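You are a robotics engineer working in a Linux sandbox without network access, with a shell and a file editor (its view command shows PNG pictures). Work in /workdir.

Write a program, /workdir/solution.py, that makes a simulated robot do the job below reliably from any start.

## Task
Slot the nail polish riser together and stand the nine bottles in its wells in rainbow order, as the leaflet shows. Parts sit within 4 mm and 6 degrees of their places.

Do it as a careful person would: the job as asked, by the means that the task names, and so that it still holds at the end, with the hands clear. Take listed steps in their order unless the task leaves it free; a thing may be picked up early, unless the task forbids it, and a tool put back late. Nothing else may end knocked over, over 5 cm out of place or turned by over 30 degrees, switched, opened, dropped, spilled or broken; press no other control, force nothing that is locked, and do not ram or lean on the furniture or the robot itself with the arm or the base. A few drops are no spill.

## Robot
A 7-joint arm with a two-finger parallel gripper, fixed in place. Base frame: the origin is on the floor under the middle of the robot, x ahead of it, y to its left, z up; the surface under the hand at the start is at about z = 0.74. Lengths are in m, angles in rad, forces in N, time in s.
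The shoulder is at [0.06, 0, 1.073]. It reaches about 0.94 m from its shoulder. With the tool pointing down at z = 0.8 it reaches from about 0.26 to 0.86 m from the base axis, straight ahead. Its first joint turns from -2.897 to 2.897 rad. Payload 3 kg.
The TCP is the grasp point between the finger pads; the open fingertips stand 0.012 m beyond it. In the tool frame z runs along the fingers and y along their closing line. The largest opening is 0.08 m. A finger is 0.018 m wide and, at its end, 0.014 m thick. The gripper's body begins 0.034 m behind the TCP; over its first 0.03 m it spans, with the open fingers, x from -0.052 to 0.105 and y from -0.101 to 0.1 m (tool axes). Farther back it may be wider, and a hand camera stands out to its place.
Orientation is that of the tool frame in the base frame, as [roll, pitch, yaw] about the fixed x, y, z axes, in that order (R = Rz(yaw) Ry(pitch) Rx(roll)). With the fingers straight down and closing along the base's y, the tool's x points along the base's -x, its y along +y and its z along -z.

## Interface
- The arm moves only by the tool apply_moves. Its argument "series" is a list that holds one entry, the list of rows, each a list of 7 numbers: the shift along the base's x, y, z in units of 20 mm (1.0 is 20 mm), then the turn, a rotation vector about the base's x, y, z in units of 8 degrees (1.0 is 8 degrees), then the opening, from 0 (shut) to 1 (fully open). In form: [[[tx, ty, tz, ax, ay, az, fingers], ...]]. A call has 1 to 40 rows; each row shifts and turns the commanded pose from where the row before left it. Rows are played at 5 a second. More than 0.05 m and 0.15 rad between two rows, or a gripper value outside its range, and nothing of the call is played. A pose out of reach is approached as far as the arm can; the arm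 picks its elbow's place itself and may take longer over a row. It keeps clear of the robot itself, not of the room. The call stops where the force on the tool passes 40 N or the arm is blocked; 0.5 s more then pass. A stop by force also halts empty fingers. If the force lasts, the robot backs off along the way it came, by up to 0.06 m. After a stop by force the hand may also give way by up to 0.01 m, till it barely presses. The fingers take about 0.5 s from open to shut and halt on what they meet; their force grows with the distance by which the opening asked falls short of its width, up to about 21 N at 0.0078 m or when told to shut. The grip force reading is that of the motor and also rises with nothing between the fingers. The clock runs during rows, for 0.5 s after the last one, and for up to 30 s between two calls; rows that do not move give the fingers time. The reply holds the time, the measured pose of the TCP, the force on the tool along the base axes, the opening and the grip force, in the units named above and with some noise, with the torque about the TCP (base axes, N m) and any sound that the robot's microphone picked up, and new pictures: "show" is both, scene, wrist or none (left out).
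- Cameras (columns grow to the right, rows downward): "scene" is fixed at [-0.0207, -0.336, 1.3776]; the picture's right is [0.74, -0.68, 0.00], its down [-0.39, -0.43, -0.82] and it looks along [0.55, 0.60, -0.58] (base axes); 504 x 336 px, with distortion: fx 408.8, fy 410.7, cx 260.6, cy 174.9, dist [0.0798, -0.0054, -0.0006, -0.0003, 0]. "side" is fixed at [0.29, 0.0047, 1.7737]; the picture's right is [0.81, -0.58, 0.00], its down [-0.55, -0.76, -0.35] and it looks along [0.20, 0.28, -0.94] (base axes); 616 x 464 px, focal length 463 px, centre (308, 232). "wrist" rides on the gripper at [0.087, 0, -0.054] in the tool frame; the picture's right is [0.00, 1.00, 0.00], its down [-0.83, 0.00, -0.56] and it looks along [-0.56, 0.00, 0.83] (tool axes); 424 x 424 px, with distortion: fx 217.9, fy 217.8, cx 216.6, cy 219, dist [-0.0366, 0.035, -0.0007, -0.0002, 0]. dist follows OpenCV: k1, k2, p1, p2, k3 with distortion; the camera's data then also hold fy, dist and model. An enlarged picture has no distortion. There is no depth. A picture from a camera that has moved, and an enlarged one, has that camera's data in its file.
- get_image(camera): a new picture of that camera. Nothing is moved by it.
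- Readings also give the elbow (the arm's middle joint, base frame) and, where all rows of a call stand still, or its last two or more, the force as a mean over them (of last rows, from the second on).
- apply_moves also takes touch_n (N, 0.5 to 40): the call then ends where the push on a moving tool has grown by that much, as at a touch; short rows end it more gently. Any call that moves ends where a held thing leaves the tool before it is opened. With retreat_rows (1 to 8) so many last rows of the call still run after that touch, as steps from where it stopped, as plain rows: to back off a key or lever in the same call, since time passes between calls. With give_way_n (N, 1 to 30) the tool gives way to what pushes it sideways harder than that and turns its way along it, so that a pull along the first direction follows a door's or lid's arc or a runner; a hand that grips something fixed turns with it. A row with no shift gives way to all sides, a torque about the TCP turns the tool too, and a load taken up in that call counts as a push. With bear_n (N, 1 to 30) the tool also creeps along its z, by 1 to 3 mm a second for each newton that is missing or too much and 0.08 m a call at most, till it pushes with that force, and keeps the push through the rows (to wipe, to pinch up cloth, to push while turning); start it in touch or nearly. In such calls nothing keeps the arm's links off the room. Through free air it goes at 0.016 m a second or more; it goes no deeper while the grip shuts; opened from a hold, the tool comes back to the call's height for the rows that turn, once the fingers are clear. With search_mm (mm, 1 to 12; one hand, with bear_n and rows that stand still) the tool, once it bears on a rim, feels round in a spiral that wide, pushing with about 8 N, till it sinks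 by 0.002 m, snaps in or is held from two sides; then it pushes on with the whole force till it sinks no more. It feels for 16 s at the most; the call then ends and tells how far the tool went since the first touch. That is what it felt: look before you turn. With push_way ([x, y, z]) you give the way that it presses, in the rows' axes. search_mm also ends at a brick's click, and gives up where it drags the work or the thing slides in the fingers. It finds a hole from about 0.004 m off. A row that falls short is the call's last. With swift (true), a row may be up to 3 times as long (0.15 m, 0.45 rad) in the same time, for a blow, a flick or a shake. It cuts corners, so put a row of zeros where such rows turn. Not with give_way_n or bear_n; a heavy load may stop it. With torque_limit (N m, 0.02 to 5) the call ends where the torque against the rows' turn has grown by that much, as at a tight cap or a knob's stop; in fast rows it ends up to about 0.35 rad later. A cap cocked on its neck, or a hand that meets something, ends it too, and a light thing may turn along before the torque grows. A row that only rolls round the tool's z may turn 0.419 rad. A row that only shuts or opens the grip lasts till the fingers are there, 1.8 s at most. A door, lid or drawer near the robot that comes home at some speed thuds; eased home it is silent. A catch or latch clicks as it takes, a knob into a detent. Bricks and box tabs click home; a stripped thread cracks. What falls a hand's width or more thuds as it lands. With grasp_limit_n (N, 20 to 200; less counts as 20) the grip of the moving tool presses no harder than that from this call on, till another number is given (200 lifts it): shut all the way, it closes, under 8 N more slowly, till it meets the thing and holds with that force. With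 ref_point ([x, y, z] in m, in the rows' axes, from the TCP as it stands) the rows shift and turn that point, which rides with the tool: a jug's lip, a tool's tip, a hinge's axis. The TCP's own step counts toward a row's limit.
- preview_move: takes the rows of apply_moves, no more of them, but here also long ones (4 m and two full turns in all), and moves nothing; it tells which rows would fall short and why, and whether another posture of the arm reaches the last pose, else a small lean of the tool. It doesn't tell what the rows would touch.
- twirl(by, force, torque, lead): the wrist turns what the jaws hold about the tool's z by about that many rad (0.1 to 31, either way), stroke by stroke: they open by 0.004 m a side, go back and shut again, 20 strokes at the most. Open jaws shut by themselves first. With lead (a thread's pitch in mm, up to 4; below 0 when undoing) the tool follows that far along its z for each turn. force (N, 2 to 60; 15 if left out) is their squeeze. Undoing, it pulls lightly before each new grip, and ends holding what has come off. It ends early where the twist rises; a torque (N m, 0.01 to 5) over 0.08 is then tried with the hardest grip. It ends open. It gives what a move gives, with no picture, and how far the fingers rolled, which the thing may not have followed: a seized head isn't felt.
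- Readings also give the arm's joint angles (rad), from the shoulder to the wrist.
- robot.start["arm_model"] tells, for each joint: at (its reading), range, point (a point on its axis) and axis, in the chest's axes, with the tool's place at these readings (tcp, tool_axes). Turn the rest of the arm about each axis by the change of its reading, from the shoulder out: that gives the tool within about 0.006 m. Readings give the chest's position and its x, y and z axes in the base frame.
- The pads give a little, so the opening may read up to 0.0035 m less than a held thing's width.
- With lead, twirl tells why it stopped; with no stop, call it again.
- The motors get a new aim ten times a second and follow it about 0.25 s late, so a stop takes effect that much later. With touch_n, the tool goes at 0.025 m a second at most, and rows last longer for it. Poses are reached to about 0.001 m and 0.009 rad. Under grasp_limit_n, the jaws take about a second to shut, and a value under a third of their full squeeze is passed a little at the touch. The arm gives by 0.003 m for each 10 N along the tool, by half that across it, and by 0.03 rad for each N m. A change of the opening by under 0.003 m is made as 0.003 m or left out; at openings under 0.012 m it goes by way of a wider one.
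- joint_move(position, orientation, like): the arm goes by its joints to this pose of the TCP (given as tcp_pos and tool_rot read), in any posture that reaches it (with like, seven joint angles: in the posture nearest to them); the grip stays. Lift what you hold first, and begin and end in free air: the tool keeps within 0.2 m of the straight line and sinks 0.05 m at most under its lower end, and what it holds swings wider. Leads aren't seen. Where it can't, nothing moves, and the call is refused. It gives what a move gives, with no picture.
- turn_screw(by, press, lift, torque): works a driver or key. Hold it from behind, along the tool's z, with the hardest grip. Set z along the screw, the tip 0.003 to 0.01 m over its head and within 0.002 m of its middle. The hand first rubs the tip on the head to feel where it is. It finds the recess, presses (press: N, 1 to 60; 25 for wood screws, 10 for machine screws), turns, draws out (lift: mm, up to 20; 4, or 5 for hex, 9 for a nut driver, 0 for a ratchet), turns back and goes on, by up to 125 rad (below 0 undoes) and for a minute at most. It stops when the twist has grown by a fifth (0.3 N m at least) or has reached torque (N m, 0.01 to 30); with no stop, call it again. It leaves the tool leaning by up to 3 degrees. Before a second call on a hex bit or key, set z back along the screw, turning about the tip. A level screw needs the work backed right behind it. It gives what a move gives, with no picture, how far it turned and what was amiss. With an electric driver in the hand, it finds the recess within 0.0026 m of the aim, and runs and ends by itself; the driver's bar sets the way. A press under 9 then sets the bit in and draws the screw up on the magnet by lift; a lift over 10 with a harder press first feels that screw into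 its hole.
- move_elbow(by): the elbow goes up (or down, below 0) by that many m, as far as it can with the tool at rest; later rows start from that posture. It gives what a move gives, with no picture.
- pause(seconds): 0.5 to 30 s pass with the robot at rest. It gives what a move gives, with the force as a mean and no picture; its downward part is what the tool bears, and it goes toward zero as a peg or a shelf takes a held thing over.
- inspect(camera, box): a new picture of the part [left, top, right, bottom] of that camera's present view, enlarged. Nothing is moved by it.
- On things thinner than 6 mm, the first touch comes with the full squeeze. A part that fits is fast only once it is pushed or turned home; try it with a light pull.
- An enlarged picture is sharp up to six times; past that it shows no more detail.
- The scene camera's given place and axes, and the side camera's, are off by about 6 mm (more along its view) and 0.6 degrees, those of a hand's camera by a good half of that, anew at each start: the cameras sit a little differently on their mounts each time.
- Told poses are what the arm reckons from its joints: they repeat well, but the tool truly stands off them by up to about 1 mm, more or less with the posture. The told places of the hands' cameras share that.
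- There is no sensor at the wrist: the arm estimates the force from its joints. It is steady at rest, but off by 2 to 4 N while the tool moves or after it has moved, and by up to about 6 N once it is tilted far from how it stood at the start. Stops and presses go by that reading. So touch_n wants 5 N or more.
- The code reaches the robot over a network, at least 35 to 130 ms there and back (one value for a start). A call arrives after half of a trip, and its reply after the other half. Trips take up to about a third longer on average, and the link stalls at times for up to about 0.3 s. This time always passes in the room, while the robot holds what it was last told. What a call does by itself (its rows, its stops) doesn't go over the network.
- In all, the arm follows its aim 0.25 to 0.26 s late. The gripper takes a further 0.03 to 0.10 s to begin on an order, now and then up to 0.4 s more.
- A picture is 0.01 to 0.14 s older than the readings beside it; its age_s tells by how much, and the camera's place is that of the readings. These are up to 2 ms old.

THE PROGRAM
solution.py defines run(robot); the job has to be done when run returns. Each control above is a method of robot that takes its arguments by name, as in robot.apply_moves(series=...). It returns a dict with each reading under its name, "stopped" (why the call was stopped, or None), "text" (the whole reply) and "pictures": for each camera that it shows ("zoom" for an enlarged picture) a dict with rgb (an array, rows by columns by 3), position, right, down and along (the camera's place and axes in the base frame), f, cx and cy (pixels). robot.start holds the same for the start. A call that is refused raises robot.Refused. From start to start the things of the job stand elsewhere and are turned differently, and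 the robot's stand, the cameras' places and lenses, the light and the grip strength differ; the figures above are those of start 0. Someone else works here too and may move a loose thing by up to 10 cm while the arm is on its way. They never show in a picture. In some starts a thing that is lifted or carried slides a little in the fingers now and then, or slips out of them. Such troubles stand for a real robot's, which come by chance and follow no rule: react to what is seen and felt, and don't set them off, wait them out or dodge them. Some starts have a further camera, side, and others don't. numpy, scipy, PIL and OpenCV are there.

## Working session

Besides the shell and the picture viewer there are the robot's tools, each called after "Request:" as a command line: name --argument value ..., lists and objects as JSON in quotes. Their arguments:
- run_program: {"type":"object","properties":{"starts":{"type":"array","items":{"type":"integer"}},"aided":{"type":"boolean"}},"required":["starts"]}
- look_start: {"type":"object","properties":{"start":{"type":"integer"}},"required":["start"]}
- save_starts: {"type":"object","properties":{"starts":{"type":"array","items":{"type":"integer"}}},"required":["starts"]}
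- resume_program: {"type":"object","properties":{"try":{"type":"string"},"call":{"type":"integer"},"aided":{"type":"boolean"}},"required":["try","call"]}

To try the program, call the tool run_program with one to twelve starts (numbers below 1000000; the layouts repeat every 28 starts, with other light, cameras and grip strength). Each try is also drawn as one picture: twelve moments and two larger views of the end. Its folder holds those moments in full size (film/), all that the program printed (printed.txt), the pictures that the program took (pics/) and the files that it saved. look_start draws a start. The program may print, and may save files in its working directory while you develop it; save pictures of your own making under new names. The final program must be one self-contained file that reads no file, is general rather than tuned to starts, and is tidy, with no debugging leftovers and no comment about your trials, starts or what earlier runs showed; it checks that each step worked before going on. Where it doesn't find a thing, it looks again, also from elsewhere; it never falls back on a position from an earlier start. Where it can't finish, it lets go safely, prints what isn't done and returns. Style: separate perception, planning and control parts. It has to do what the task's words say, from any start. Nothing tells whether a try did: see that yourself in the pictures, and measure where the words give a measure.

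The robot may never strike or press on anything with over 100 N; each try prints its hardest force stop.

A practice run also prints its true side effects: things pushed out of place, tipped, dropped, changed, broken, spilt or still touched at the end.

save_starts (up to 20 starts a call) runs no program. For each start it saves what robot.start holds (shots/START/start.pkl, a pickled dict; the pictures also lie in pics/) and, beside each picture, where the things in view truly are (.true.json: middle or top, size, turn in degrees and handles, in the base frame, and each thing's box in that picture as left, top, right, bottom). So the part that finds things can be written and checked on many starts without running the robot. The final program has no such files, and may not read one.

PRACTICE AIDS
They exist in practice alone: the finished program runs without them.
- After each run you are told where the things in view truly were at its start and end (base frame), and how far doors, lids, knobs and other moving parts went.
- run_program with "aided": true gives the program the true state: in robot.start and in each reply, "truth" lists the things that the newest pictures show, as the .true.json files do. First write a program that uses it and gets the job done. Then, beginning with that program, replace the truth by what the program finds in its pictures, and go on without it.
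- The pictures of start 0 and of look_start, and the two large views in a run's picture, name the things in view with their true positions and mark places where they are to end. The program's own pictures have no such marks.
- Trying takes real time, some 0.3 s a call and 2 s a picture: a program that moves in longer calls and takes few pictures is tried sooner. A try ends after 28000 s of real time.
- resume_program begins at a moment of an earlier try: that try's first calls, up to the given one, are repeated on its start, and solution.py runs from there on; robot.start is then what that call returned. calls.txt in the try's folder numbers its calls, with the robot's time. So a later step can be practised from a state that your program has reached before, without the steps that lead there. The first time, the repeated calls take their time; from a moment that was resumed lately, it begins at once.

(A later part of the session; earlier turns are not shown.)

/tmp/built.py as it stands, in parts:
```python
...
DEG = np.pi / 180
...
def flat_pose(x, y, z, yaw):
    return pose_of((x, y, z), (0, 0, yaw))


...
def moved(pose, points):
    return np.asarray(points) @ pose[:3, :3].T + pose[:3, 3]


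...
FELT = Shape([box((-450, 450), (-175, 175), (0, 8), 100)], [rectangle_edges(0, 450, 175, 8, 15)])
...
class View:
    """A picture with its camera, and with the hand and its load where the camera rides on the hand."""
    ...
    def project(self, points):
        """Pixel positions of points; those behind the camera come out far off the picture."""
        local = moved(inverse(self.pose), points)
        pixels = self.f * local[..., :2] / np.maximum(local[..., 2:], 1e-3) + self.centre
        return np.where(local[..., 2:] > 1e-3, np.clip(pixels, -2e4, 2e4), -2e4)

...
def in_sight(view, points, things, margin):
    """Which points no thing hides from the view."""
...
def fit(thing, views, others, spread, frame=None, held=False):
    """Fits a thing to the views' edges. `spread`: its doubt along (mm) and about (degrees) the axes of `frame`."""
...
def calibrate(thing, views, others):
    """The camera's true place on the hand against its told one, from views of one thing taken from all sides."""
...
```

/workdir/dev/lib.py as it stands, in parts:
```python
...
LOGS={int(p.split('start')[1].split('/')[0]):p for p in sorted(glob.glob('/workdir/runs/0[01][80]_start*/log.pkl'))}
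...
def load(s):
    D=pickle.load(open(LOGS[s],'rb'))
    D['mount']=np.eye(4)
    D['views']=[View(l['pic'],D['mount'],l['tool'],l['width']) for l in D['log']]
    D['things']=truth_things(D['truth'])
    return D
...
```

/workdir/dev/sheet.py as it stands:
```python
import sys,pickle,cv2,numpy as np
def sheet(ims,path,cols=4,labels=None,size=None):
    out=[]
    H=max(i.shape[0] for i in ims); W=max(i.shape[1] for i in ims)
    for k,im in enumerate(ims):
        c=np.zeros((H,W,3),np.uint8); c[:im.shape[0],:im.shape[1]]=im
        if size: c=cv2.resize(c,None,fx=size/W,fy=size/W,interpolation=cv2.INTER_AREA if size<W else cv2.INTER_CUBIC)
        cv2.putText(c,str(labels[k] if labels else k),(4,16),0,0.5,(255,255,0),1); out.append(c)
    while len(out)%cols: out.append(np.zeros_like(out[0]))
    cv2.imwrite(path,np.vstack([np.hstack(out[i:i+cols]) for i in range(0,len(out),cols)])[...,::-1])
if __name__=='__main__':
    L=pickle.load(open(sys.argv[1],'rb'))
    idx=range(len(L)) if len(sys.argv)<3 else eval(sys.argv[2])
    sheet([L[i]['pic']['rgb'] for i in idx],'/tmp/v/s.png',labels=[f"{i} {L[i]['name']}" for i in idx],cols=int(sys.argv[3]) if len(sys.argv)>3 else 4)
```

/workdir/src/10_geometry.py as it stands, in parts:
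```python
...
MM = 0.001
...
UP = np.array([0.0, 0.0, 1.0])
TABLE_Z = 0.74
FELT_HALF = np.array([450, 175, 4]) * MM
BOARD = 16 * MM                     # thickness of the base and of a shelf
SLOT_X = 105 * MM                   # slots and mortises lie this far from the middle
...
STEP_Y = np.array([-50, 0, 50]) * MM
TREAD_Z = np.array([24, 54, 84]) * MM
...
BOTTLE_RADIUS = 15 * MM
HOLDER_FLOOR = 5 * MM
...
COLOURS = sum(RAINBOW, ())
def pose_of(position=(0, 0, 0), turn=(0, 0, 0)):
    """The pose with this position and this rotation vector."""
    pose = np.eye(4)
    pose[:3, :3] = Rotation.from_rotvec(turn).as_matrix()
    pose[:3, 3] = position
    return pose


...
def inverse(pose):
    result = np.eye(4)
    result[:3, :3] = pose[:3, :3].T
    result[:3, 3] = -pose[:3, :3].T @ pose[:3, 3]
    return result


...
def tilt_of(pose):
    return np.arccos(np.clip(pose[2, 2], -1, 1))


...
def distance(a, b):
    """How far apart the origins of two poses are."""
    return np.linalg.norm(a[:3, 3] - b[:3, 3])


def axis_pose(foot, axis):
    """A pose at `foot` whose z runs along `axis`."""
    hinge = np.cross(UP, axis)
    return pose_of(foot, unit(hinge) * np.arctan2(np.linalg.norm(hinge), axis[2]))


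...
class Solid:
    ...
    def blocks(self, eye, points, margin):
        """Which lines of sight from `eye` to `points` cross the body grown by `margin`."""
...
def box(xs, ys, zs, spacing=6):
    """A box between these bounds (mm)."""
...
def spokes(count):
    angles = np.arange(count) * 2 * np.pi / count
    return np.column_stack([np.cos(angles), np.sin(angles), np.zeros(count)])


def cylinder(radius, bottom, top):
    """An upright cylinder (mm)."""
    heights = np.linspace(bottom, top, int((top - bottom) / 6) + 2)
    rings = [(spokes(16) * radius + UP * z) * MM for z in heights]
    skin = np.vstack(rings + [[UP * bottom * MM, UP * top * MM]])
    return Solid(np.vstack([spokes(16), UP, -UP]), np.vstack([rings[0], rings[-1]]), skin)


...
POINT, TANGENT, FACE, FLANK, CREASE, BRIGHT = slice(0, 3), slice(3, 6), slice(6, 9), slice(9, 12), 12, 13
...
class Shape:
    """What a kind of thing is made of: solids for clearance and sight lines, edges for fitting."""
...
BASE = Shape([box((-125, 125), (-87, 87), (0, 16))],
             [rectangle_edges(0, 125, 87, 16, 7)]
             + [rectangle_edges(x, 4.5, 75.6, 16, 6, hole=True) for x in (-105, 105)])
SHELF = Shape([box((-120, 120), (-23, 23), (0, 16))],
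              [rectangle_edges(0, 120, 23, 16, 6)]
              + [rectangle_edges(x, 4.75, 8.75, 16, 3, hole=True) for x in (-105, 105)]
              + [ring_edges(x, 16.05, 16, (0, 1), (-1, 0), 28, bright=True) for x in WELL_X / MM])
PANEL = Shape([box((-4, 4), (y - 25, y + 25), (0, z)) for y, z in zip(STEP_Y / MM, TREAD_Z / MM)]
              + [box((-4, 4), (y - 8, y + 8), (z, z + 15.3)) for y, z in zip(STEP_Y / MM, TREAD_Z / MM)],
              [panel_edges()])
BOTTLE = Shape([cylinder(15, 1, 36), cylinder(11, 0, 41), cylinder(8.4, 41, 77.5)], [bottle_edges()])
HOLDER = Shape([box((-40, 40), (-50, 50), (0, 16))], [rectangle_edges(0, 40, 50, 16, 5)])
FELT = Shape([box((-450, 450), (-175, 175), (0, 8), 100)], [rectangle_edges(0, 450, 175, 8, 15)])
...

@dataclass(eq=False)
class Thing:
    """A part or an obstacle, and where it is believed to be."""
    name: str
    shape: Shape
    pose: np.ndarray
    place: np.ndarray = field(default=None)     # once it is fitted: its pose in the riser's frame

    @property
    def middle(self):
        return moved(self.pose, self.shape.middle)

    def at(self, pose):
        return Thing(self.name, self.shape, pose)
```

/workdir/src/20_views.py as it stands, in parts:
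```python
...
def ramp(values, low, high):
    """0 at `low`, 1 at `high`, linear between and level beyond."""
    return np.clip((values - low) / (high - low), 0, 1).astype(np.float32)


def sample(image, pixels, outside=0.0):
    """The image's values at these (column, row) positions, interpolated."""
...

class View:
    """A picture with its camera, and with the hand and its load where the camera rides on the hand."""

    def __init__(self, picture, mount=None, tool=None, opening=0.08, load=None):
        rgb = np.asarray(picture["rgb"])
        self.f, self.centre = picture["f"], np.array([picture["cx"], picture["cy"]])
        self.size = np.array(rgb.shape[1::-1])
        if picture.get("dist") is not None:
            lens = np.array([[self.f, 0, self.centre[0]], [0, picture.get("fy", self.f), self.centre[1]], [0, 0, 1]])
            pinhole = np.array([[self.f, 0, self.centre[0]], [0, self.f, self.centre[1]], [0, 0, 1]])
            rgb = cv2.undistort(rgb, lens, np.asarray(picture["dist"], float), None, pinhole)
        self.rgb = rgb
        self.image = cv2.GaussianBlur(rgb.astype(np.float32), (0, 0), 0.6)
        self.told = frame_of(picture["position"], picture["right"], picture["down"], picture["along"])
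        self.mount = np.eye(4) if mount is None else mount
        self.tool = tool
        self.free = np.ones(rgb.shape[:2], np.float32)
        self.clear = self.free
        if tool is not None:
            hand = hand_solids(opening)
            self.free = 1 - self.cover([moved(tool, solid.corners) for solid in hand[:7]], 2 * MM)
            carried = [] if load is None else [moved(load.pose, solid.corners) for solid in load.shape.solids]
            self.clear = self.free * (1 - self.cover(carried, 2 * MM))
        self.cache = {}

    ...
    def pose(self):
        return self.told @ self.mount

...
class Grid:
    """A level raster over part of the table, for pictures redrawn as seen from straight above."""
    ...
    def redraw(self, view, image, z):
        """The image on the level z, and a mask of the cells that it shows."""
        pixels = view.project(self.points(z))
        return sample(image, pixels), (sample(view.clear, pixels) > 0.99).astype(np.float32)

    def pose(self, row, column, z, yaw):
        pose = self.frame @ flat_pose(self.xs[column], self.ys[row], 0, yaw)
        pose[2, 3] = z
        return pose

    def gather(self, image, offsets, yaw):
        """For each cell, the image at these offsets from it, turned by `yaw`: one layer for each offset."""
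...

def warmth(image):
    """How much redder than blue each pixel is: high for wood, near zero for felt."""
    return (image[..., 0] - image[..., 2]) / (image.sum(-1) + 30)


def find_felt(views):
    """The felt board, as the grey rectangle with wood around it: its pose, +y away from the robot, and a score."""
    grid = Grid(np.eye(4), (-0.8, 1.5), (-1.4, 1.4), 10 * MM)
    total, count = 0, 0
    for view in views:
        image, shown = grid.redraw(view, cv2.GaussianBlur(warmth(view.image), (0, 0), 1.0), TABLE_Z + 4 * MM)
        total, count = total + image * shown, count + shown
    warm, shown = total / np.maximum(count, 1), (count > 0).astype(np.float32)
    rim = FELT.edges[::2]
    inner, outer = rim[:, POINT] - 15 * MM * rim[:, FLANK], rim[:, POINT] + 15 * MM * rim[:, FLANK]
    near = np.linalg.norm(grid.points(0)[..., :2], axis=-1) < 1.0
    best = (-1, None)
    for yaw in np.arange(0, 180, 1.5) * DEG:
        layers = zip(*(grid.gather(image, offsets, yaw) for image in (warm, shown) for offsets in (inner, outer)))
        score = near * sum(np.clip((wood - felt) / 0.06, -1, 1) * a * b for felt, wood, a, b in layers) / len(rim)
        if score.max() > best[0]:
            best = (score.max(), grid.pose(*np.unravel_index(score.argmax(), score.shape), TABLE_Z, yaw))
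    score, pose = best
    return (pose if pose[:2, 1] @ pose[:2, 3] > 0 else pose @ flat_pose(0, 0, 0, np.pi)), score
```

View /tmp/v/s.png

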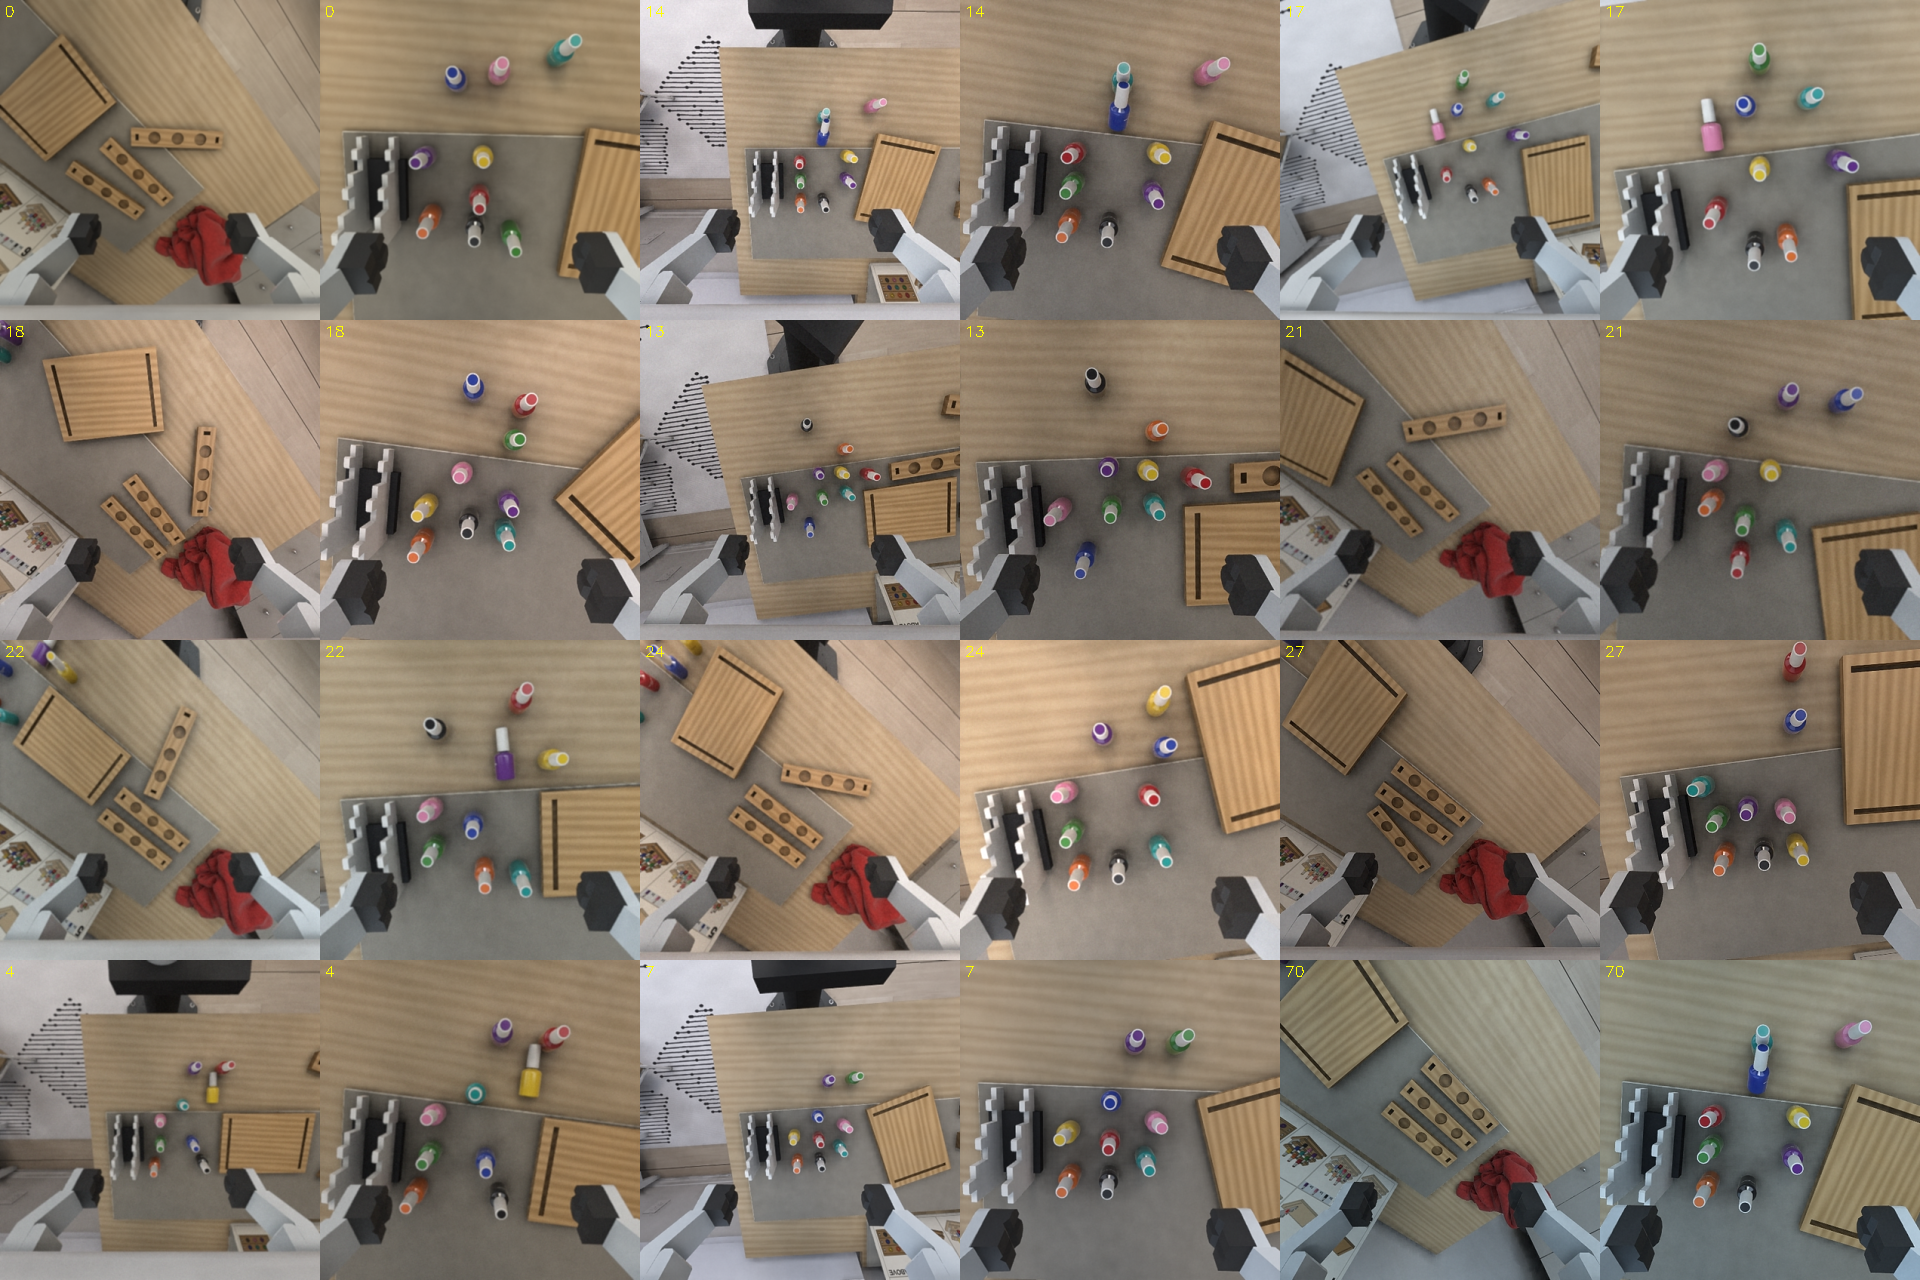

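```bash
cd /workdir && cat > /tmp/t5.py <<'E'
import sys; sys.path.insert(0,'/workdir/dev')
from lib import *
ims=[]
for s,cams in ((0,('scene','side')),(18,('scene',)),(27,('scene',))):
    D=load(s); st=D['start']
    felt=[t for t in D['things'] if t.shape is FELT][0].pose
    if felt[:2,1]@felt[:2,3]<0: felt=felt@flat_pose(0,0,0,np.pi)
    for cam in cams:
        v=View(st['pictures'][cam]); k=760/v.size[0]; im=cv2.resize(v.rgb,None,fx=k,fy=k,interpolation=cv2.INTER_CUBIC)
        for lean,col in ((20,(255,0,0)),(35,(0,0,255))):
            P=np.array([[-.24,.19,0],[.17,.19,0],[.17,.19+.28*np.sin(lean*DEG),.28*np.cos(lean*DEG)],[-.24,.19+.28*np.sin(lean*DEG),.28*np.cos(lean*DEG)]])
            cv2.polylines(im,[np.round(v.project(moved(felt,P))*k).astype(np.int32)],True,col,1)
        T=np.array([[-.62,-.38,0],[.55,-.38,0],[.55,.3,0],[-.62,.3,0]])
        cv2.polylines(im,[np.round(v.project(moved(felt,T))*k).astype(np.int32)],True,(0,255,0),1)
        ims.append(im)
sheet(ims,'/tmp/v/s.png',cols=2)
E
python /tmp/t5.py
```

```text
(no output)
```

View /tmp/v/s.png

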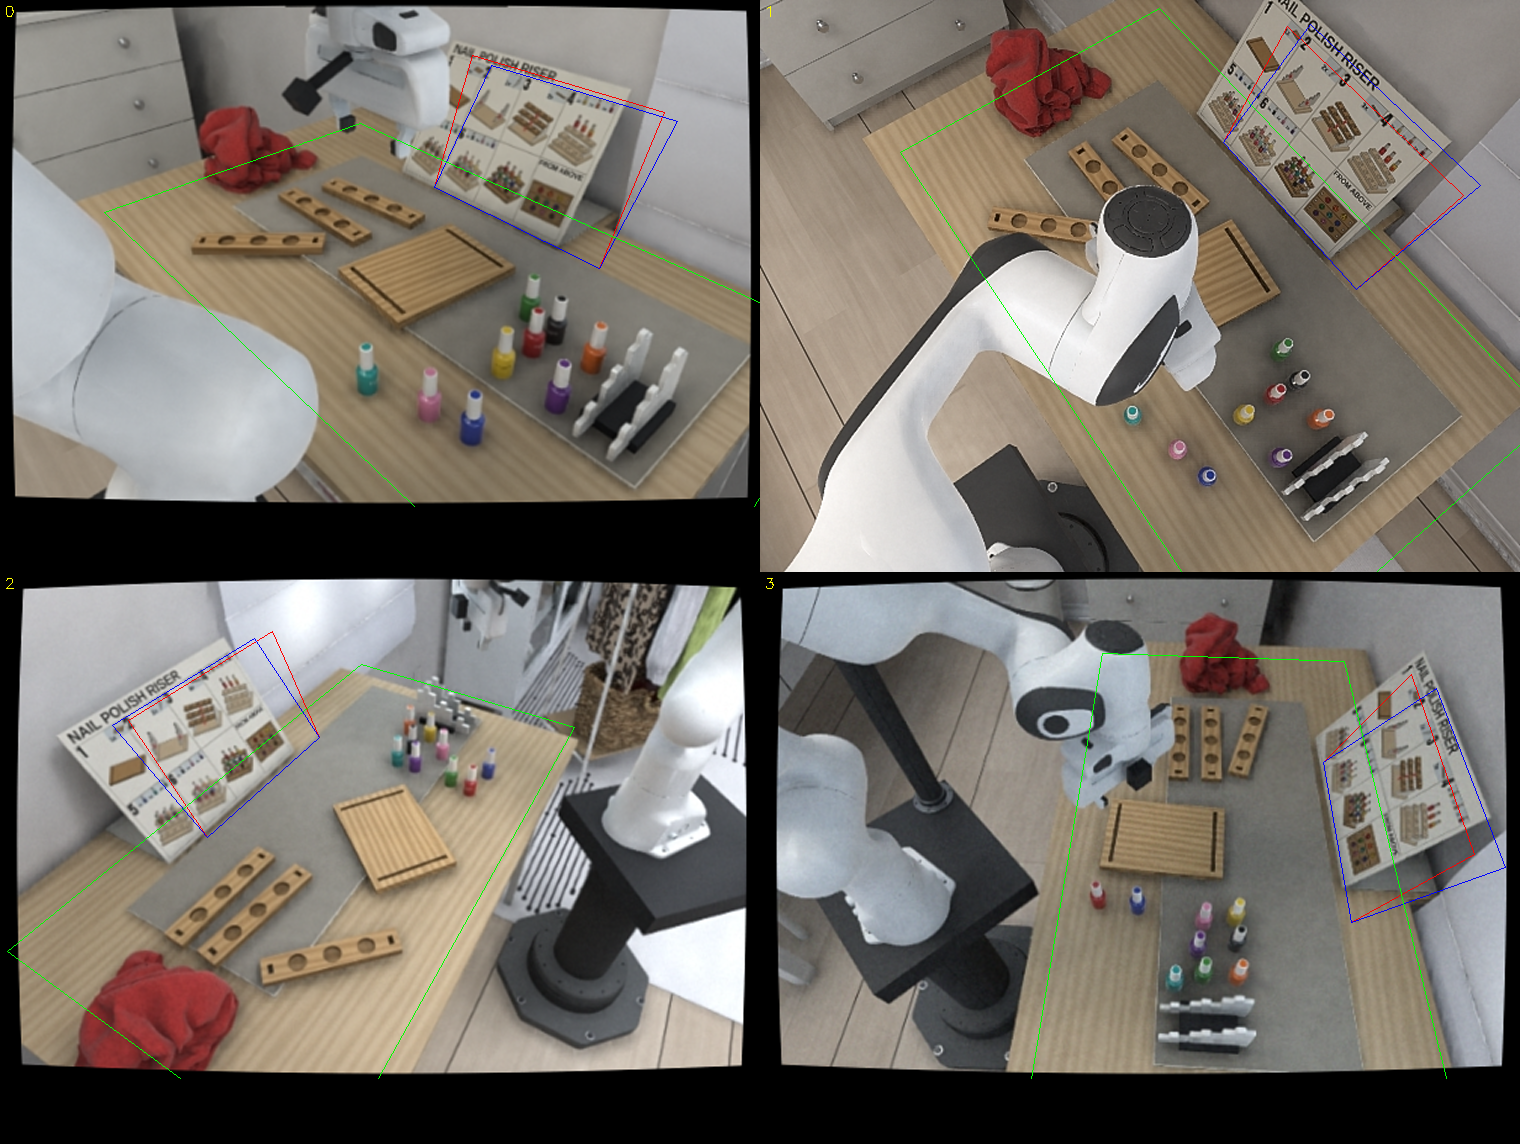

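```bash
cd /workdir && python - <<'E'
s=open('src/20_views.py').read()
s=s.replace('''class View:
    """A picture with its camera, and with the hand and its load where the camera rides on the hand."""

    def __init__(self, picture, mount=None, tool=None, opening=0.08, load=None):''','''@dataclass
class Camera:
    """What has been learnt of a camera: its true place against its told one, and how the grey felt looks to it."""
    mount: np.ndarray = field(default_factory=pose_of)
    grey: np.ndarray = field(default_factory=lambda: np.full(3, 110, np.float32))


class View:
    """A picture with its camera, and with the hand and its load where the camera rides on the hand."""

    def __init__(self, picture, camera=None, tool=None, opening=0.08, load=None):''')
s=s.replace("        self.mount = np.eye(4) if mount is None else mount\n        self.tool = tool\n","        self.camera, self.tool = camera or Camera(), tool\n")
s=s.replace("return self.told @ self.mount","return self.told @ self.camera.mount")
s=s[:s.index("\n\ndef warmth")]
open('src/20_views.py','w').write(s)
s=open('dev/lib.py').read()
s=s.replace("""    D['mount']=np.eye(4)
    D['views']=[View(l['pic'],D['mount'],l['tool'],l['width']) for l in D['log']]""","""    D['cam']=Camera()
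    D['views']=[View(l['pic'],D['cam'],l['tool'],l['width']) for l in D['log']]""")
open('dev/lib.py','w').write(s)
E
cat > src/30_find.py <<'E'


# Against the grey felt: each polish's hue, how far a hue may differ from it (degrees), and its chroma.
PAINTS = {"red": (0, 15, 0.4), "orange": (19, 11, 0.55), "yellow": (48, 11, 0.55), "green": (118, 40, 0.2),
          "teal": (181, 25, 0.25), "blue": (231, 22, 0.36), "purple": (275, 24, 0.28), "pink": (329, 19, 0.28)}


def warmth(image):
    """How much redder than blue each pixel is: high for wood, near zero for felt."""
    return (image[..., 0] - image[..., 2]) / (image.sum(-1) + 30)


def tint(view, name):
    """How far each pixel looks like a polish, like "white" plastic or like a "hollow" in wood: from 0 to 1."""
    if name not in view.cache:
        hue, saturation, value = cv2.split(cv2.cvtColor(view.image / view.camera.grey, cv2.COLOR_RGB2HSV))
        chroma = saturation * value
        woody = ramp(np.abs(hue - 33), 30, 15) * ramp(saturation, 0.08, 0.18)
        if name == "white":
            likeness = ramp(value, 1.05, 1.35) * ramp(chroma, 0.32, 0.22) * (1 - woody)
        elif name == "black":
            likeness = ramp(value, 0.68, 0.48) * ramp(chroma, 0.2, 0.12) * (1 - woody)
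        elif name == "hollow":
            span = int(45 * MM * view.f / (view.eye[2] - TABLE_Z)) | 1
            around = cv2.morphologyEx(value, cv2.MORPH_CLOSE, np.ones((span, span), np.uint8))
            likeness = ramp(value / np.maximum(around, 0.01), 0.86, 0.68) * woody
        else:
            middle, width, vivid = PAINTS[name]
            likeness = ramp(np.abs((hue - middle + 180) % 360 - 180), width, 0.55 * width) * ramp(chroma, 0.6 * vivid, vivid)
        view.cache[name] = likeness
    return view.cache[name]


def find_felt(views):
    """The felt board, as the grey rectangle with wood around it: its pose, +y away from the robot, and a score."""
    grid = Grid(np.eye(4), (-0.8, 1.5), (-1.4, 1.4), 10 * MM)
    warm, shown = grid.blend(views, lambda view: cv2.GaussianBlur(warmth(view.image), (0, 0), 1.0), TABLE_Z + 4 * MM)
    rim = FELT.edges[::2]
    inner, outer = rim[:, POINT] - 15 * MM * rim[:, FLANK], rim[:, POINT] + 15 * MM * rim[:, FLANK]
    near = np.linalg.norm(grid.points(0)[..., :2], axis=-1) < 1.0
    best = (-1, None)
    for yaw in np.arange(0, 180, 1.5) * DEG:
        layers = zip(*(grid.gather(image, offsets, yaw) for image in (warm, shown) for offsets in (inner, outer)))
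        score = near * sum(np.clip((wood - felt) / 0.06, -1, 1) * a * b for felt, wood, a, b in layers) / len(rim)
        if score.max() > best[0]:
            best = (score.max(), grid.pose(*np.unravel_index(score.argmax(), score.shape), TABLE_Z, yaw))
    score, pose = best
    return (pose if pose[:2, 1] @ pose[:2, 3] > 0 else pose @ flat_pose(0, 0, 0, np.pi)), score


def felt_grey(views, felt):
    """The felt's colour in these views: that of its pixels which are neither wood nor polish."""
    grid = Grid(felt, (-0.42, 0.42), (-0.15, 0.15), 5 * MM)
    colours = np.vstack([image[shown > 0] for image, shown in (grid.redraw(v, v.image, FELT_Z) for v in views)])
    warm = warmth(colours)
    return np.median(colours[np.abs(warm - np.percentile(warm, 30)) < 0.01], axis=0).astype(np.float32)


def table_grid(felt, cell=3 * MM):
    return Grid(felt, TABLE_X, TABLE_Y, cell)


def find_cloth(views, felt):
    """The cloth, as a block round the red area that is too large for a bottle; None if there is none."""
    grid = table_grid(felt, 6 * MM)
    red = grid.blend(views, lambda view: tint(view, "red"), TABLE_Z + 30 * MM)[0] > 0.4
    red = cv2.morphologyEx(cv2.dilate(red.astype(np.uint8), None), cv2.MORPH_OPEN, np.ones((12, 12), np.uint8))
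    rows, columns = np.nonzero(red)
    if not len(rows):
        return None
    xs, ys = (ticks[[found.min(), found.max()]] / MM for ticks, found in ((grid.xs, columns), (grid.ys, rows)))
    return Thing("cloth", Shape([box(xs, ys, (0, 70), 12)]), felt)


@dataclass
class Pattern:
    """How a part that rests in a certain way is spotted: a tint, and points (mm) with and without it."""
    tint: str
    marked: list
    plain: list
    rest: np.ndarray = field(default_factory=pose_of)
    turn: float = np.pi


def spots(xs, ys, zs):
    return list(itertools.product(xs, ys, zs))


def panel_patterns():
    tops = [(y + dy, z + dz) for y, z in zip(STEP_Y / MM, TREAD_Z / MM) for dy, dz in ((-17, 0), (-3, 15), (3, 15), (17, 0))]
    upright = Pattern("white", [(0, y, z) for y, z in tops], [(x, y, z) for x in (-13, 13) for y, z in tops],
                      pose_of(UP * HOLDER_FLOOR), 2 * np.pi)
    inside = [(y, z - 5) for y, z in tops] + [(y, 5) for y in range(-70, 71, 20)] + [(70, 30), (70, 55)]
    outside = [(y, z + 7) for y, z in tops] + [(y, -7) for y in range(-70, 71, 20)] + [(82, 20), (82, 60), (-82, 12)]
    return [upright] + [Pattern("white", [(4 * side, y, z) for y, z in inside], [(4 * side, y, z) for y, z in outside],
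                                pose_of(UP * 4 * MM, (0, -side * np.pi / 2, 0)), 2 * np.pi) for side in (-1, 1)]


PATTERNS = {
    BASE: [Pattern("hollow", spots((-105, 105), range(-66, 67, 22), [16]),
                   spots((-116, -93, 93, 116), range(-66, 67, 33), [16]) + spots((-105, 105), (-82, 82), [16]))],
    SHELF: [Pattern("hollow", spots((-68, -52, -8, 8, 52, 68), (-8, 8), [16]) + spots((-105, 105), (-4, 0, 4), [16]),
                    spots((-88, -30, 30, 88), (-14, 0, 14), [16]) + spots((-105, 105), (-16, 16), [16]))],
    HOLDER: [Pattern("black", spots((-35, -10, 0, 10, 35), (-42, -14, 14, 42), [16]),
                     spots((-50, 50), (-40, 0, 40), [16]) + spots((-35, 0, 35), (-60, 60), [16]))],
    PANEL: panel_patterns(),
}


def scan(views, grid, pattern, level, count):
    """The poses at which the pattern shows best on this level, with their scores, best first."""
    points = moved(pattern.rest, np.array(pattern.marked + pattern.plain) * MM)
    weights = np.repeat([1 / len(pattern.marked), -1 / len(pattern.plain)], [len(pattern.marked), len(pattern.plain)])
    heights = np.round(points[:, 2], 3)
    layers = {z: grid.blend(views, lambda view: tint(view, pattern.tint), level + z)[0] for z in set(heights)}
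    yaws = np.arange(0, pattern.turn, 3 * DEG)
    scores = np.array([sum(float(weight) * layer for z, image in layers.items() for weight, layer in
                           zip(weights[heights == z], grid.gather(image, points[heights == z], yaw))) for yaw in yaws])
    best, found = scores.max(0), []
    for _ in range(count):
        row, column = np.unravel_index(best.argmax(), best.shape)
        found.append((best[row, column], grid.pose(row, column, level, yaws[scores[:, row, column].argmax()]) @ pattern.rest))
        cv2.circle(best, (int(column), int(row)), int(20 * MM / grid.cell), -1, -1)
    return [(score, pose) for score, pose in found if score > 0.15]


def overlaps(thing, others):
    """Whether the thing would take up room that another one has."""
    return any(gap_between(thing, other) < -3.5 * MM for other in others if other.name != thing.name)


def find_parts(shape, views, felt, others, count):
    """The poses of up to `count` parts of this shape that aren't among the other things."""
    found = []
    for pattern in PATTERNS[shape]:
        for _, pose in scan(views, table_grid(felt), pattern, FELT_Z - 2 * MM, 8):
            part, known = Thing("part %d" % len(found), shape, pose), others + found
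            if len(found) < count and not any(other.shape is shape and distance(other.pose, pose) < 15 * MM for other in known):
                result = fit(part, views, known, (3, 3, 4, 3, 3, 3))
                if result.match > 0.5 and result.shown > 0.3 and not overlaps(part.at(result.pose), known):
                    found.append(part.at(result.pose))
    return [part.pose for part in found]


def bottle_colours(bottle, views, others):
    """How well the views show the bottle's polish where its body would be, and white where its cap would be."""
    others = [other for other in others if other.name != bottle.name]
    seen = []
    for name, local, screens in ((bottle.name, BODY_POINTS, [CAP]), ("white", CAP_POINTS, [CAP_DOT, BOTTLE.solids[0]])):
        points, values = moved(bottle.pose, local), [[0.3]]
        for view in views:
            eye, pixels = moved(inverse(bottle.pose), view.eye), view.project(points)
            clear = (sample(view.clear, pixels) > 0.99) & in_sight(view, points, others, 1 * MM)
            for screen in screens:
                clear &= ~screen.blocks(eye, local, 1 * MM)
            values.append(sample(tint(view, name), pixels[clear]))
        seen.append(np.concatenate(values).mean())
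    return seen


def bottle_attitudes(middle, level):
    """The ways a bottle can lean or lie with the middle of its body over this point."""
    for tilt, out in itertools.product(np.array([20, 42, 65, 90]) * DEG, spokes(24)):
        axis = out * np.sin(tilt) + UP * np.cos(tilt)
        foot = middle - 18 * MM * axis
        yield axis_pose((foot[0], foot[1], level + BOTTLE_RADIUS * np.sin(tilt)), axis)


def find_bottle(colour, views, felt, others, levels=(FELT_Z - 3 * MM,)):
    """The pose of the bottle of this colour, or None."""
    def judge(pose, spread):
        result = fit(Thing(colour, BOTTLE, pose), views, others, spread)
        bottle = Thing(colour, BOTTLE, result.pose)
        body, cap = bottle_colours(bottle, views, others)
        return result.match * min(body + 0.3, 1) * min(cap + 0.6, 1) * (not overlaps(bottle, others)), result.pose

    disc = [(*point[:2], 18) for point in np.vstack([spokes(8) * 11, spokes(4) * 5])]
    pattern = Pattern(colour, disc, [(*point[:2], 18) for point in spokes(12) * 34], turn=DEG)
    best = (0.4, None)
    for level in levels:
        for _, pose in scan(views, table_grid(felt), pattern, level, 4):
            trials = [judge(pose, (4, 4, 4, 4, 4, 0))]
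            if trials[0][0] < 0.62:
                ranked = sorted(bottle_attitudes(pose[:3, 3], level),
                                key=lambda attitude: -sum(bottle_colours(Thing(colour, BOTTLE, attitude), views, [])))
                trials += [judge(attitude, (4, 4, 4, 9, 9, 0)) for attitude in ranked[:3]]
            best = max([best] + trials, key=lambda trial: trial[0])
            if best[0] > 0.62:
                return best[1]
    return best[1]
E
python - <<'E'
s=open('/workdir/src/20_views.py').read()
s=s.replace('''    def pose(self, row, column, z, yaw):''','''    def blend(self, views, image_of, z):
        """The mean of the views' images on the level z, and a mask of the cells that any of them shows."""
        images, masks = zip(*(self.redraw(view, image_of(view), z) for view in views))
        count = sum(masks)
        return sum(image * mask for image, mask in zip(images, masks)) / np.maximum(count, 1), np.minimum(count, 1)

    def pose(self, row, column, z, yaw):''')
open('/workdir/src/20_views.py','w').write(s)
s=open('/workdir/src/10_geometry.py').read()
s=s.replace('''FELT_HALF = np.array([450, 175, 4]) * MM
''','''FELT_Z = TABLE_Z + 8 * MM
FELT_HALF = np.array([450, 175]) * MM
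TABLE_X, TABLE_Y = (-0.7, 0.5), (-0.4, 0.19)    # the open table top, from the felt's middle
''')
s=s.replace('''HOLDER = Shape(''','''CAP, CAP_DOT = cylinder(9, 45, 78), cylinder(6.5, 77, 78)
BODY_POINTS = np.vstack([spokes(6) * 10 + UP * z for z in (9, 20, 31)]) * MM
CAP_POINTS = np.vstack([spokes(4) * 4 + UP * z for z in (51, 60, 69)]) * MM
HOLDER = Shape(''')
s+='''

def gap_between(a, b):
    """How far two things are apart, below zero where they overlap; roughly, when they are far apart."""
    gap = np.linalg.norm(a.middle - b.middle) - a.shape.radius - b.shape.radius
    if gap > 30 * MM:
        return gap
    return min(solid.gap(moved(inverse(one.pose) @ other.pose, other.shape.skin)).min()
               for one, other in ((a, b), (b, a)) for solid in one.shape.solids)
'''
open('/workdir/src/10_geometry.py','w').write(s)
E
cat > /tmp/t6.py <<'E'
import sys; sys.path.insert(0,'/workdir/dev')
from lib import *
W={}
for s in (LOGS if len(sys.argv)<2 else map(int,sys.argv[1:])):
    D=load(s); V=D['views']; T=D['things']; t0=time.time()
    def err(shape,pose):
        c=moved(pose,shape.middle); t=min((t for t in T if t.shape is shape),key=lambda t:np.linalg.norm(t.middle-c))
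        return t,(c-np.array(t.t['centre']))/MM
    felt,sc=find_felt(V[:3]); D['cam'].grey=felt_grey(V[:3],felt)
    cands=[p for v in V[:3] for p in find_parts(BASE,[v],felt,[],1)]
    base=Thing('base',BASE,cands[0]); D['cam'].mount=calibrate(base,V[:8],[])
    base.pose=fit(base,V[3:8],[],(5,5,4,2,2,2)).pose
    f=fit(Thing('felt',FELT,felt),V[:3],[base],(8,8,0,0,0,1.2)); felt=f.pose
    known=[base]; print(s,'felt %.2f %.2f'%(sc,f.match),err(FELT,felt)[1],'bases',len(cands),err(BASE,base.pose)[1],'%.0fs'%(time.time()-t0))
    c=find_cloth(V[:3],felt); known+=[c] if c else []
    for shape,n,nm in ((SHELF,3,'shelf'),(PANEL,2,'panel'),(HOLDER,1,'holder')):
        ps=find_parts(shape,V[:3],felt,known,n)
        known+=[Thing(f'{nm}{i}',shape,p) for i,p in enumerate(ps)]
        print('  ',nm,len(ps),*[err(shape,p)[1].round(1) for p in ps if any(t.shape is shape for t in T)],'%.0fs'%(time.time()-t0))
    o=[]
    for col in COLOURS:
        p=find_bottle(col,V[:3]+V[8:10],felt,known)
        if p is None: o.append(col+' MISSING'); continue
        known.append(Thing(col,BOTTLE,p)); t,e=err(BOTTLE,p); o.append('%s %.1f %.1f t%.0f/%.0f'%(col[:3],np.hypot(*e[:2]),e[2],tilt_of(p)/DEG,t.t['tilt']))
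    print('  ',' | '.join(o),'%.0fs'%(time.time()-t0))
    W[s]=dict(cam=(D['cam'].mount,D['cam'].grey),felt=felt,things=[(t.name,t.pose) for t in known if t.name!='cloth'],cloth=None if c is None else (c.shape.corners.min(0),c.shape.corners.max(0)))
pickle.dump(W,open('/tmp/worlds.pkl','wb'))
print([w['cloth'] for w in W.values()][:3])
E
python /tmp/t6.py 0 14 17
```

```text
0 felt 0.73 0.69 [-2.53 -2.34  0.  ] bases 3 [-0.43 -0.26 -1.09] 6s
   shelf 3 [-0.3 -0.9 -1.6] [-0.5 -0.9 -1.2] [-0.8 -0.8 -1.6] 6s
   panel 2 [-1.5 -0.7 -1.4] [-1.  -0.7 -1.3] 8s
   holder 0 9s
   red 1.0 0.9 t0/0 | ora 1.5 0.7 t0/0 | yel 0.8 0.8 t0/0 | gre 1.6 1.2 t1/0 | tea 0.6 0.5 t1/0 | blu 0.6 0.7 t0/0 | pur 0.7 0.8 t0/0 | pin 0.2 0.8 t0/0 | bla 2.0 1.6 t1/0 18s
14 felt 0.59 0.69 [-2.25 -2.57  0.  ] bases 3 [-0.3   0.29 -1.51] 5s
   shelf 3 [-0.3 -0.2 -2.2] [-0.4 -0.1 -2.3] [-0.6 -0.2 -1.8] 6s
   panel 2 [-154.4  976.     1.8] [-0.4 -0.3 -0.8] 8s
   holder 0 9s
   red 0.1 -0.5 t0/0 | ora 0.6 -0.4 t0/0 | yel 0.4 -0.7 t0/0 | gre 0.2 -0.5 t0/0 | tea 0.2 -1.2 t9/9 | blu 0.3 -0.9 t41/41 | pur 0.6 -1.0 t1/0 | pin 1.0 -0.4 t0/0 | bla 0.6 -0.3 t1/0 15s
17 felt 0.71 0.78 [-2.79  0.88  0.  ] bases 3 [-0.51  0.2  -0.24] 5s
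   shelf 3 [-1.1 -0.7 -0.9] [-1.3  0.3 -0.4] [-0.7 -0.2 -0.5] 6s
   panel 2 [-1.9 -0.4 -2. ] [-1.7  0.  -0.7] 8s
   holder 1 [-42.5  27.8 -11.7] 8s
   red 1.1 1.0 t0/0 | ora 1.1 0.7 t1/0 | yel 0.9 0.5 t0/0 | gre 0.8 0.9 t0/0 | tea 1.1 -0.4 t0/0 | blu 1.1 0.8 t0/0 | pur 1.3 0.1 t1/0 | pin 0.4 0.2 t90/90 | bla 1.0 1.2 t1/0 15s
[(array([-0.7 , -0.15,  0.  ]), array([-0.45,  0.07,  0.07])), (array([-0.7 , -0.15,  0.  ]), array([-0.46,  0.07,  0.07])), (array([-0.63, -0.12,  0.  ]), array([-0.46,  0.07,  0.07]))]
```

```bash
cd /workdir && cat > /tmp/t7.py <<'E'
import sys; sys.path.insert(0,'/workdir/dev')
from lib import *
M=pickle.load(open('/tmp/mounts.pkl','rb'))
for s in LOGS:
    D=load(s); V=D['views']; T=D['things']; D['cam'].mount=M[s]
    felt=[t for t in T if t.shape is FELT][0].pose
    if felt[:2,1]@felt[:2,3]<0: felt=felt@flat_pose(0,0,0,np.pi)
    D['cam'].grey=felt_grey(V[:3],felt)
    for shape in (SHELF,PANEL):
      for k,pat in enumerate(PATTERNS[shape]):
        o=[]
        for sc,p in scan(V[:3],table_grid(felt),pat,FELT_Z-.002,5):
            f=fit(Thing('x',shape,p),V[:3],[],(3,3,4,3,3,3)); c=moved(f.pose,shape.middle)
            e=min(np.linalg.norm(np.array(t.t['centre'])-c) for t in T if t.shape is shape)
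            o.append('%s%.2f/%.2f/%.1f'%('*' if e<.005 else ' ',sc,f.match,f.shown))
        if o: print(s,'S' if shape is SHELF else 'P%d'%k,' '.join(o))
E
python /tmp/t7.py
```

```text
0 S *0.98/0.95/1.0 *0.97/0.91/1.0 *0.97/0.88/1.0  0.72/0.56/1.0  0.71/0.59/1.0
0 P0 *0.82/0.68/0.9 *0.72/0.69/0.9  0.66/0.47/0.9  0.64/0.16/0.8  0.62/0.50/1.0
0 P1  0.47/0.42/1.0  0.39/0.21/1.0  0.38/0.11/0.8  0.36/0.22/0.9  0.36/0.29/0.9
0 P2  0.40/0.44/1.0  0.40/0.28/1.0  0.38/0.14/0.9  0.37/0.30/1.0  0.37/0.26/1.0
14 S *1.00/0.98/1.0 *1.00/0.97/1.0 *0.97/0.92/1.0  0.69/0.55/1.0  0.68/0.56/1.0
14 P0  0.91/0.48/0.7  0.84/0.43/0.6  0.76/0.56/0.7 *0.72/0.76/0.9  0.67/0.10/0.9
14 P1  0.44/0.38/1.0  0.41/0.31/0.9  0.39/0.27/0.9  0.39/0.20/0.8  0.36/0.30/0.9
14 P2  0.42/0.33/1.0  0.42/0.30/1.0  0.41/0.36/1.0  0.40/0.15/0.9  0.39/0.34/0.9
17 S *1.00/0.94/1.0 *0.99/0.95/1.0 *0.95/0.89/1.0  0.70/0.52/1.0  0.68/0.62/1.0
17 P0 *0.83/0.70/0.9 *0.79/0.69/0.9  0.73/0.46/0.6  0.67/0.47/0.9  0.66/0.18/0.9
17 P1  0.40/0.44/1.0  0.38/0.36/1.0  0.38/0.36/1.0  0.37/0.29/0.9  0.37/0.15/1.0
17 P2  0.38/0.35/1.0  0.37/0.37/1.0  0.37/0.43/1.0  0.37/0.34/1.0  0.35/0.40/1.0
18 S *1.00/0.98/1.0 *1.00/0.96/1.0 *0.94/0.91/1.0  0.72/0.52/1.0  0.72/0.56/1.0
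18 P0 *0.92/0.77/0.9 *0.87/0.76/0.9  0.74/0.42/0.9  0.68/0.43/0.9  0.66/0.47/0.9
18 P1  0.37/0.24/0.9  0.36/0.25/0.9  0.34/0.35/1.0  0.34/0.29/0.9  0.33/0.50/0.9
18 P2  0.39/0.25/1.0  0.36/0.32/1.0  0.35/0.23/1.0  0.33/0.32/0.9  0.33/0.35/1.0
13 S *1.00/0.97/1.0 *0.99/0.97/1.0 *0.96/0.94/1.0  0.74/0.61/1.0  0.70/0.63/1.0
13 P0 *0.79/0.75/0.9 *0.66/0.75/0.9  0.63/0.42/1.0  0.62/0.51/0.9  0.62/0.55/0.3
13 P1  0.40/0.33/1.0  0.39/0.24/0.9  0.38/0.37/1.0  0.38/0.29/1.0  0.37/0.39/0.9
13 P2  0.40/0.27/1.0  0.39/0.38/1.0  0.38/0.42/1.0  0.38/0.38/0.9  0.37/0.36/0.9
21 S *0.99/0.91/1.0 *0.99/0.93/1.0 *0.97/0.92/1.0  0.69/0.54/1.0  0.66/0.57/1.0
21 P0 *0.94/0.70/0.9 *0.90/0.69/0.9  0.76/0.46/0.9  0.68/0.34/0.9  0.67/0.21/0.9
21 P1  0.37/0.39/1.0  0.37/0.31/1.0  0.37/0.47/0.9  0.37/0.27/0.9  0.36/0.39/1.0
21 P2  0.39/0.29/1.0  0.37/0.23/1.0  0.36/0.44/1.0  0.35/0.27/1.0  0.35/0.47/1.0
22 S *0.98/0.91/1.0 *0.97/0.91/1.0 *0.97/0.94/1.0  0.68/0.51/1.0  0.66/0.59/1.0
22 P0 *0.84/0.70/1.0 *0.76/0.70/0.9  0.72/0.56/0.9  0.71/0.40/0.9  0.68/0.49/1.0
22 P1  0.40/0.27/0.9  0.39/0.39/1.0  0.39/0.23/1.0  0.36/0.41/1.0  0.36/0.14/0.9
22 P2  0.41/0.24/1.0  0.38/0.10/1.0  0.37/0.41/1.0  0.35/0.32/1.0  0.35/0.41/1.0
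24 S *0.99/0.94/1.0 *0.99/0.94/1.0 *0.97/0.96/1.0  0.69/0.63/1.0  0.67/0.56/1.0
24 P0 *0.77/0.70/0.9  0.69/0.51/0.9  0.64/0.47/0.9  0.63/0.23/0.5  0.62/0.19/0.9
24 P1  0.40/0.18/1.0  0.38/0.28/0.9  0.37/0.20/0.9  0.37/0.15/0.9  0.37/0.27/0.9
24 P2  0.41/0.13/1.0  0.38/0.39/1.0  0.38/0.33/1.0  0.37/0.27/0.9  0.37/0.22/1.0
27 S *1.00/0.98/1.0 *0.99/0.98/1.0 *0.99/0.96/1.0  0.71/0.57/1.0  0.71/0.68/1.0
27 P0 *0.83/0.77/0.9 *0.80/0.74/0.9  0.76/0.42/1.0  0.68/0.47/0.9  0.68/0.24/0.9
27 P1  0.39/0.42/1.0  0.35/0.35/0.9  0.32/0.36/1.0  0.31/0.36/0.9  0.31/0.43/0.7
27 P2  0.35/0.46/0.9  0.34/0.37/1.0  0.33/0.30/0.9  0.32/0.24/1.0  0.32/0.19/0.9
4 S *0.98/0.90/1.0 *0.95/0.95/1.0 *0.93/0.87/1.0  0.68/0.66/1.0  0.68/0.56/1.0
4 P0 *0.83/0.65/0.9 *0.76/0.68/0.9  0.76/0.46/0.9  0.75/0.46/0.9  0.75/0.53/0.9
4 P1  0.40/0.52/1.0  0.38/0.42/1.0  0.38/0.46/1.0  0.38/0.21/0.9  0.37/0.21/1.0
4 P2  0.40/0.41/1.0  0.40/0.28/1.0  0.38/0.29/1.0  0.37/0.29/1.0  0.37/0.51/1.0
7 S *1.00/0.98/1.0 *0.99/0.93/1.0 *0.98/0.95/1.0  0.80/0.57/1.0  0.71/0.54/1.0
7 P0 *0.88/0.75/0.9 *0.82/0.74/0.9  0.68/0.22/0.8  0.68/0.26/0.9  0.66/0.25/0.9
7 P1  0.41/0.22/1.0  0.37/0.20/0.9  0.36/0.22/0.9  0.36/0.32/0.9  0.36/0.23/0.9
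7 P2  0.38/0.17/0.9  0.37/0.30/1.0  0.37/0.23/1.0  0.37/0.24/0.9  0.36/0.36/1.0
70 S *0.99/0.99/1.0 *0.99/0.98/1.0 *0.97/0.95/1.0  0.66/0.62/1.0  0.66/0.61/1.0
70 P0 *0.90/0.81/0.9 *0.90/0.78/1.0  0.67/0.37/0.9  0.65/0.41/1.0  0.64/0.49/0.9
70 P1  0.39/0.32/1.0  0.35/0.28/1.0  0.34/0.25/0.9  0.34/0.57/0.9  0.33/0.29/0.9
70 P2  0.34/0.33/1.0  0.34/0.48/0.9  0.33/0.34/1.0  0.33/0.23/0.9  0.33/0.31/0.9
```

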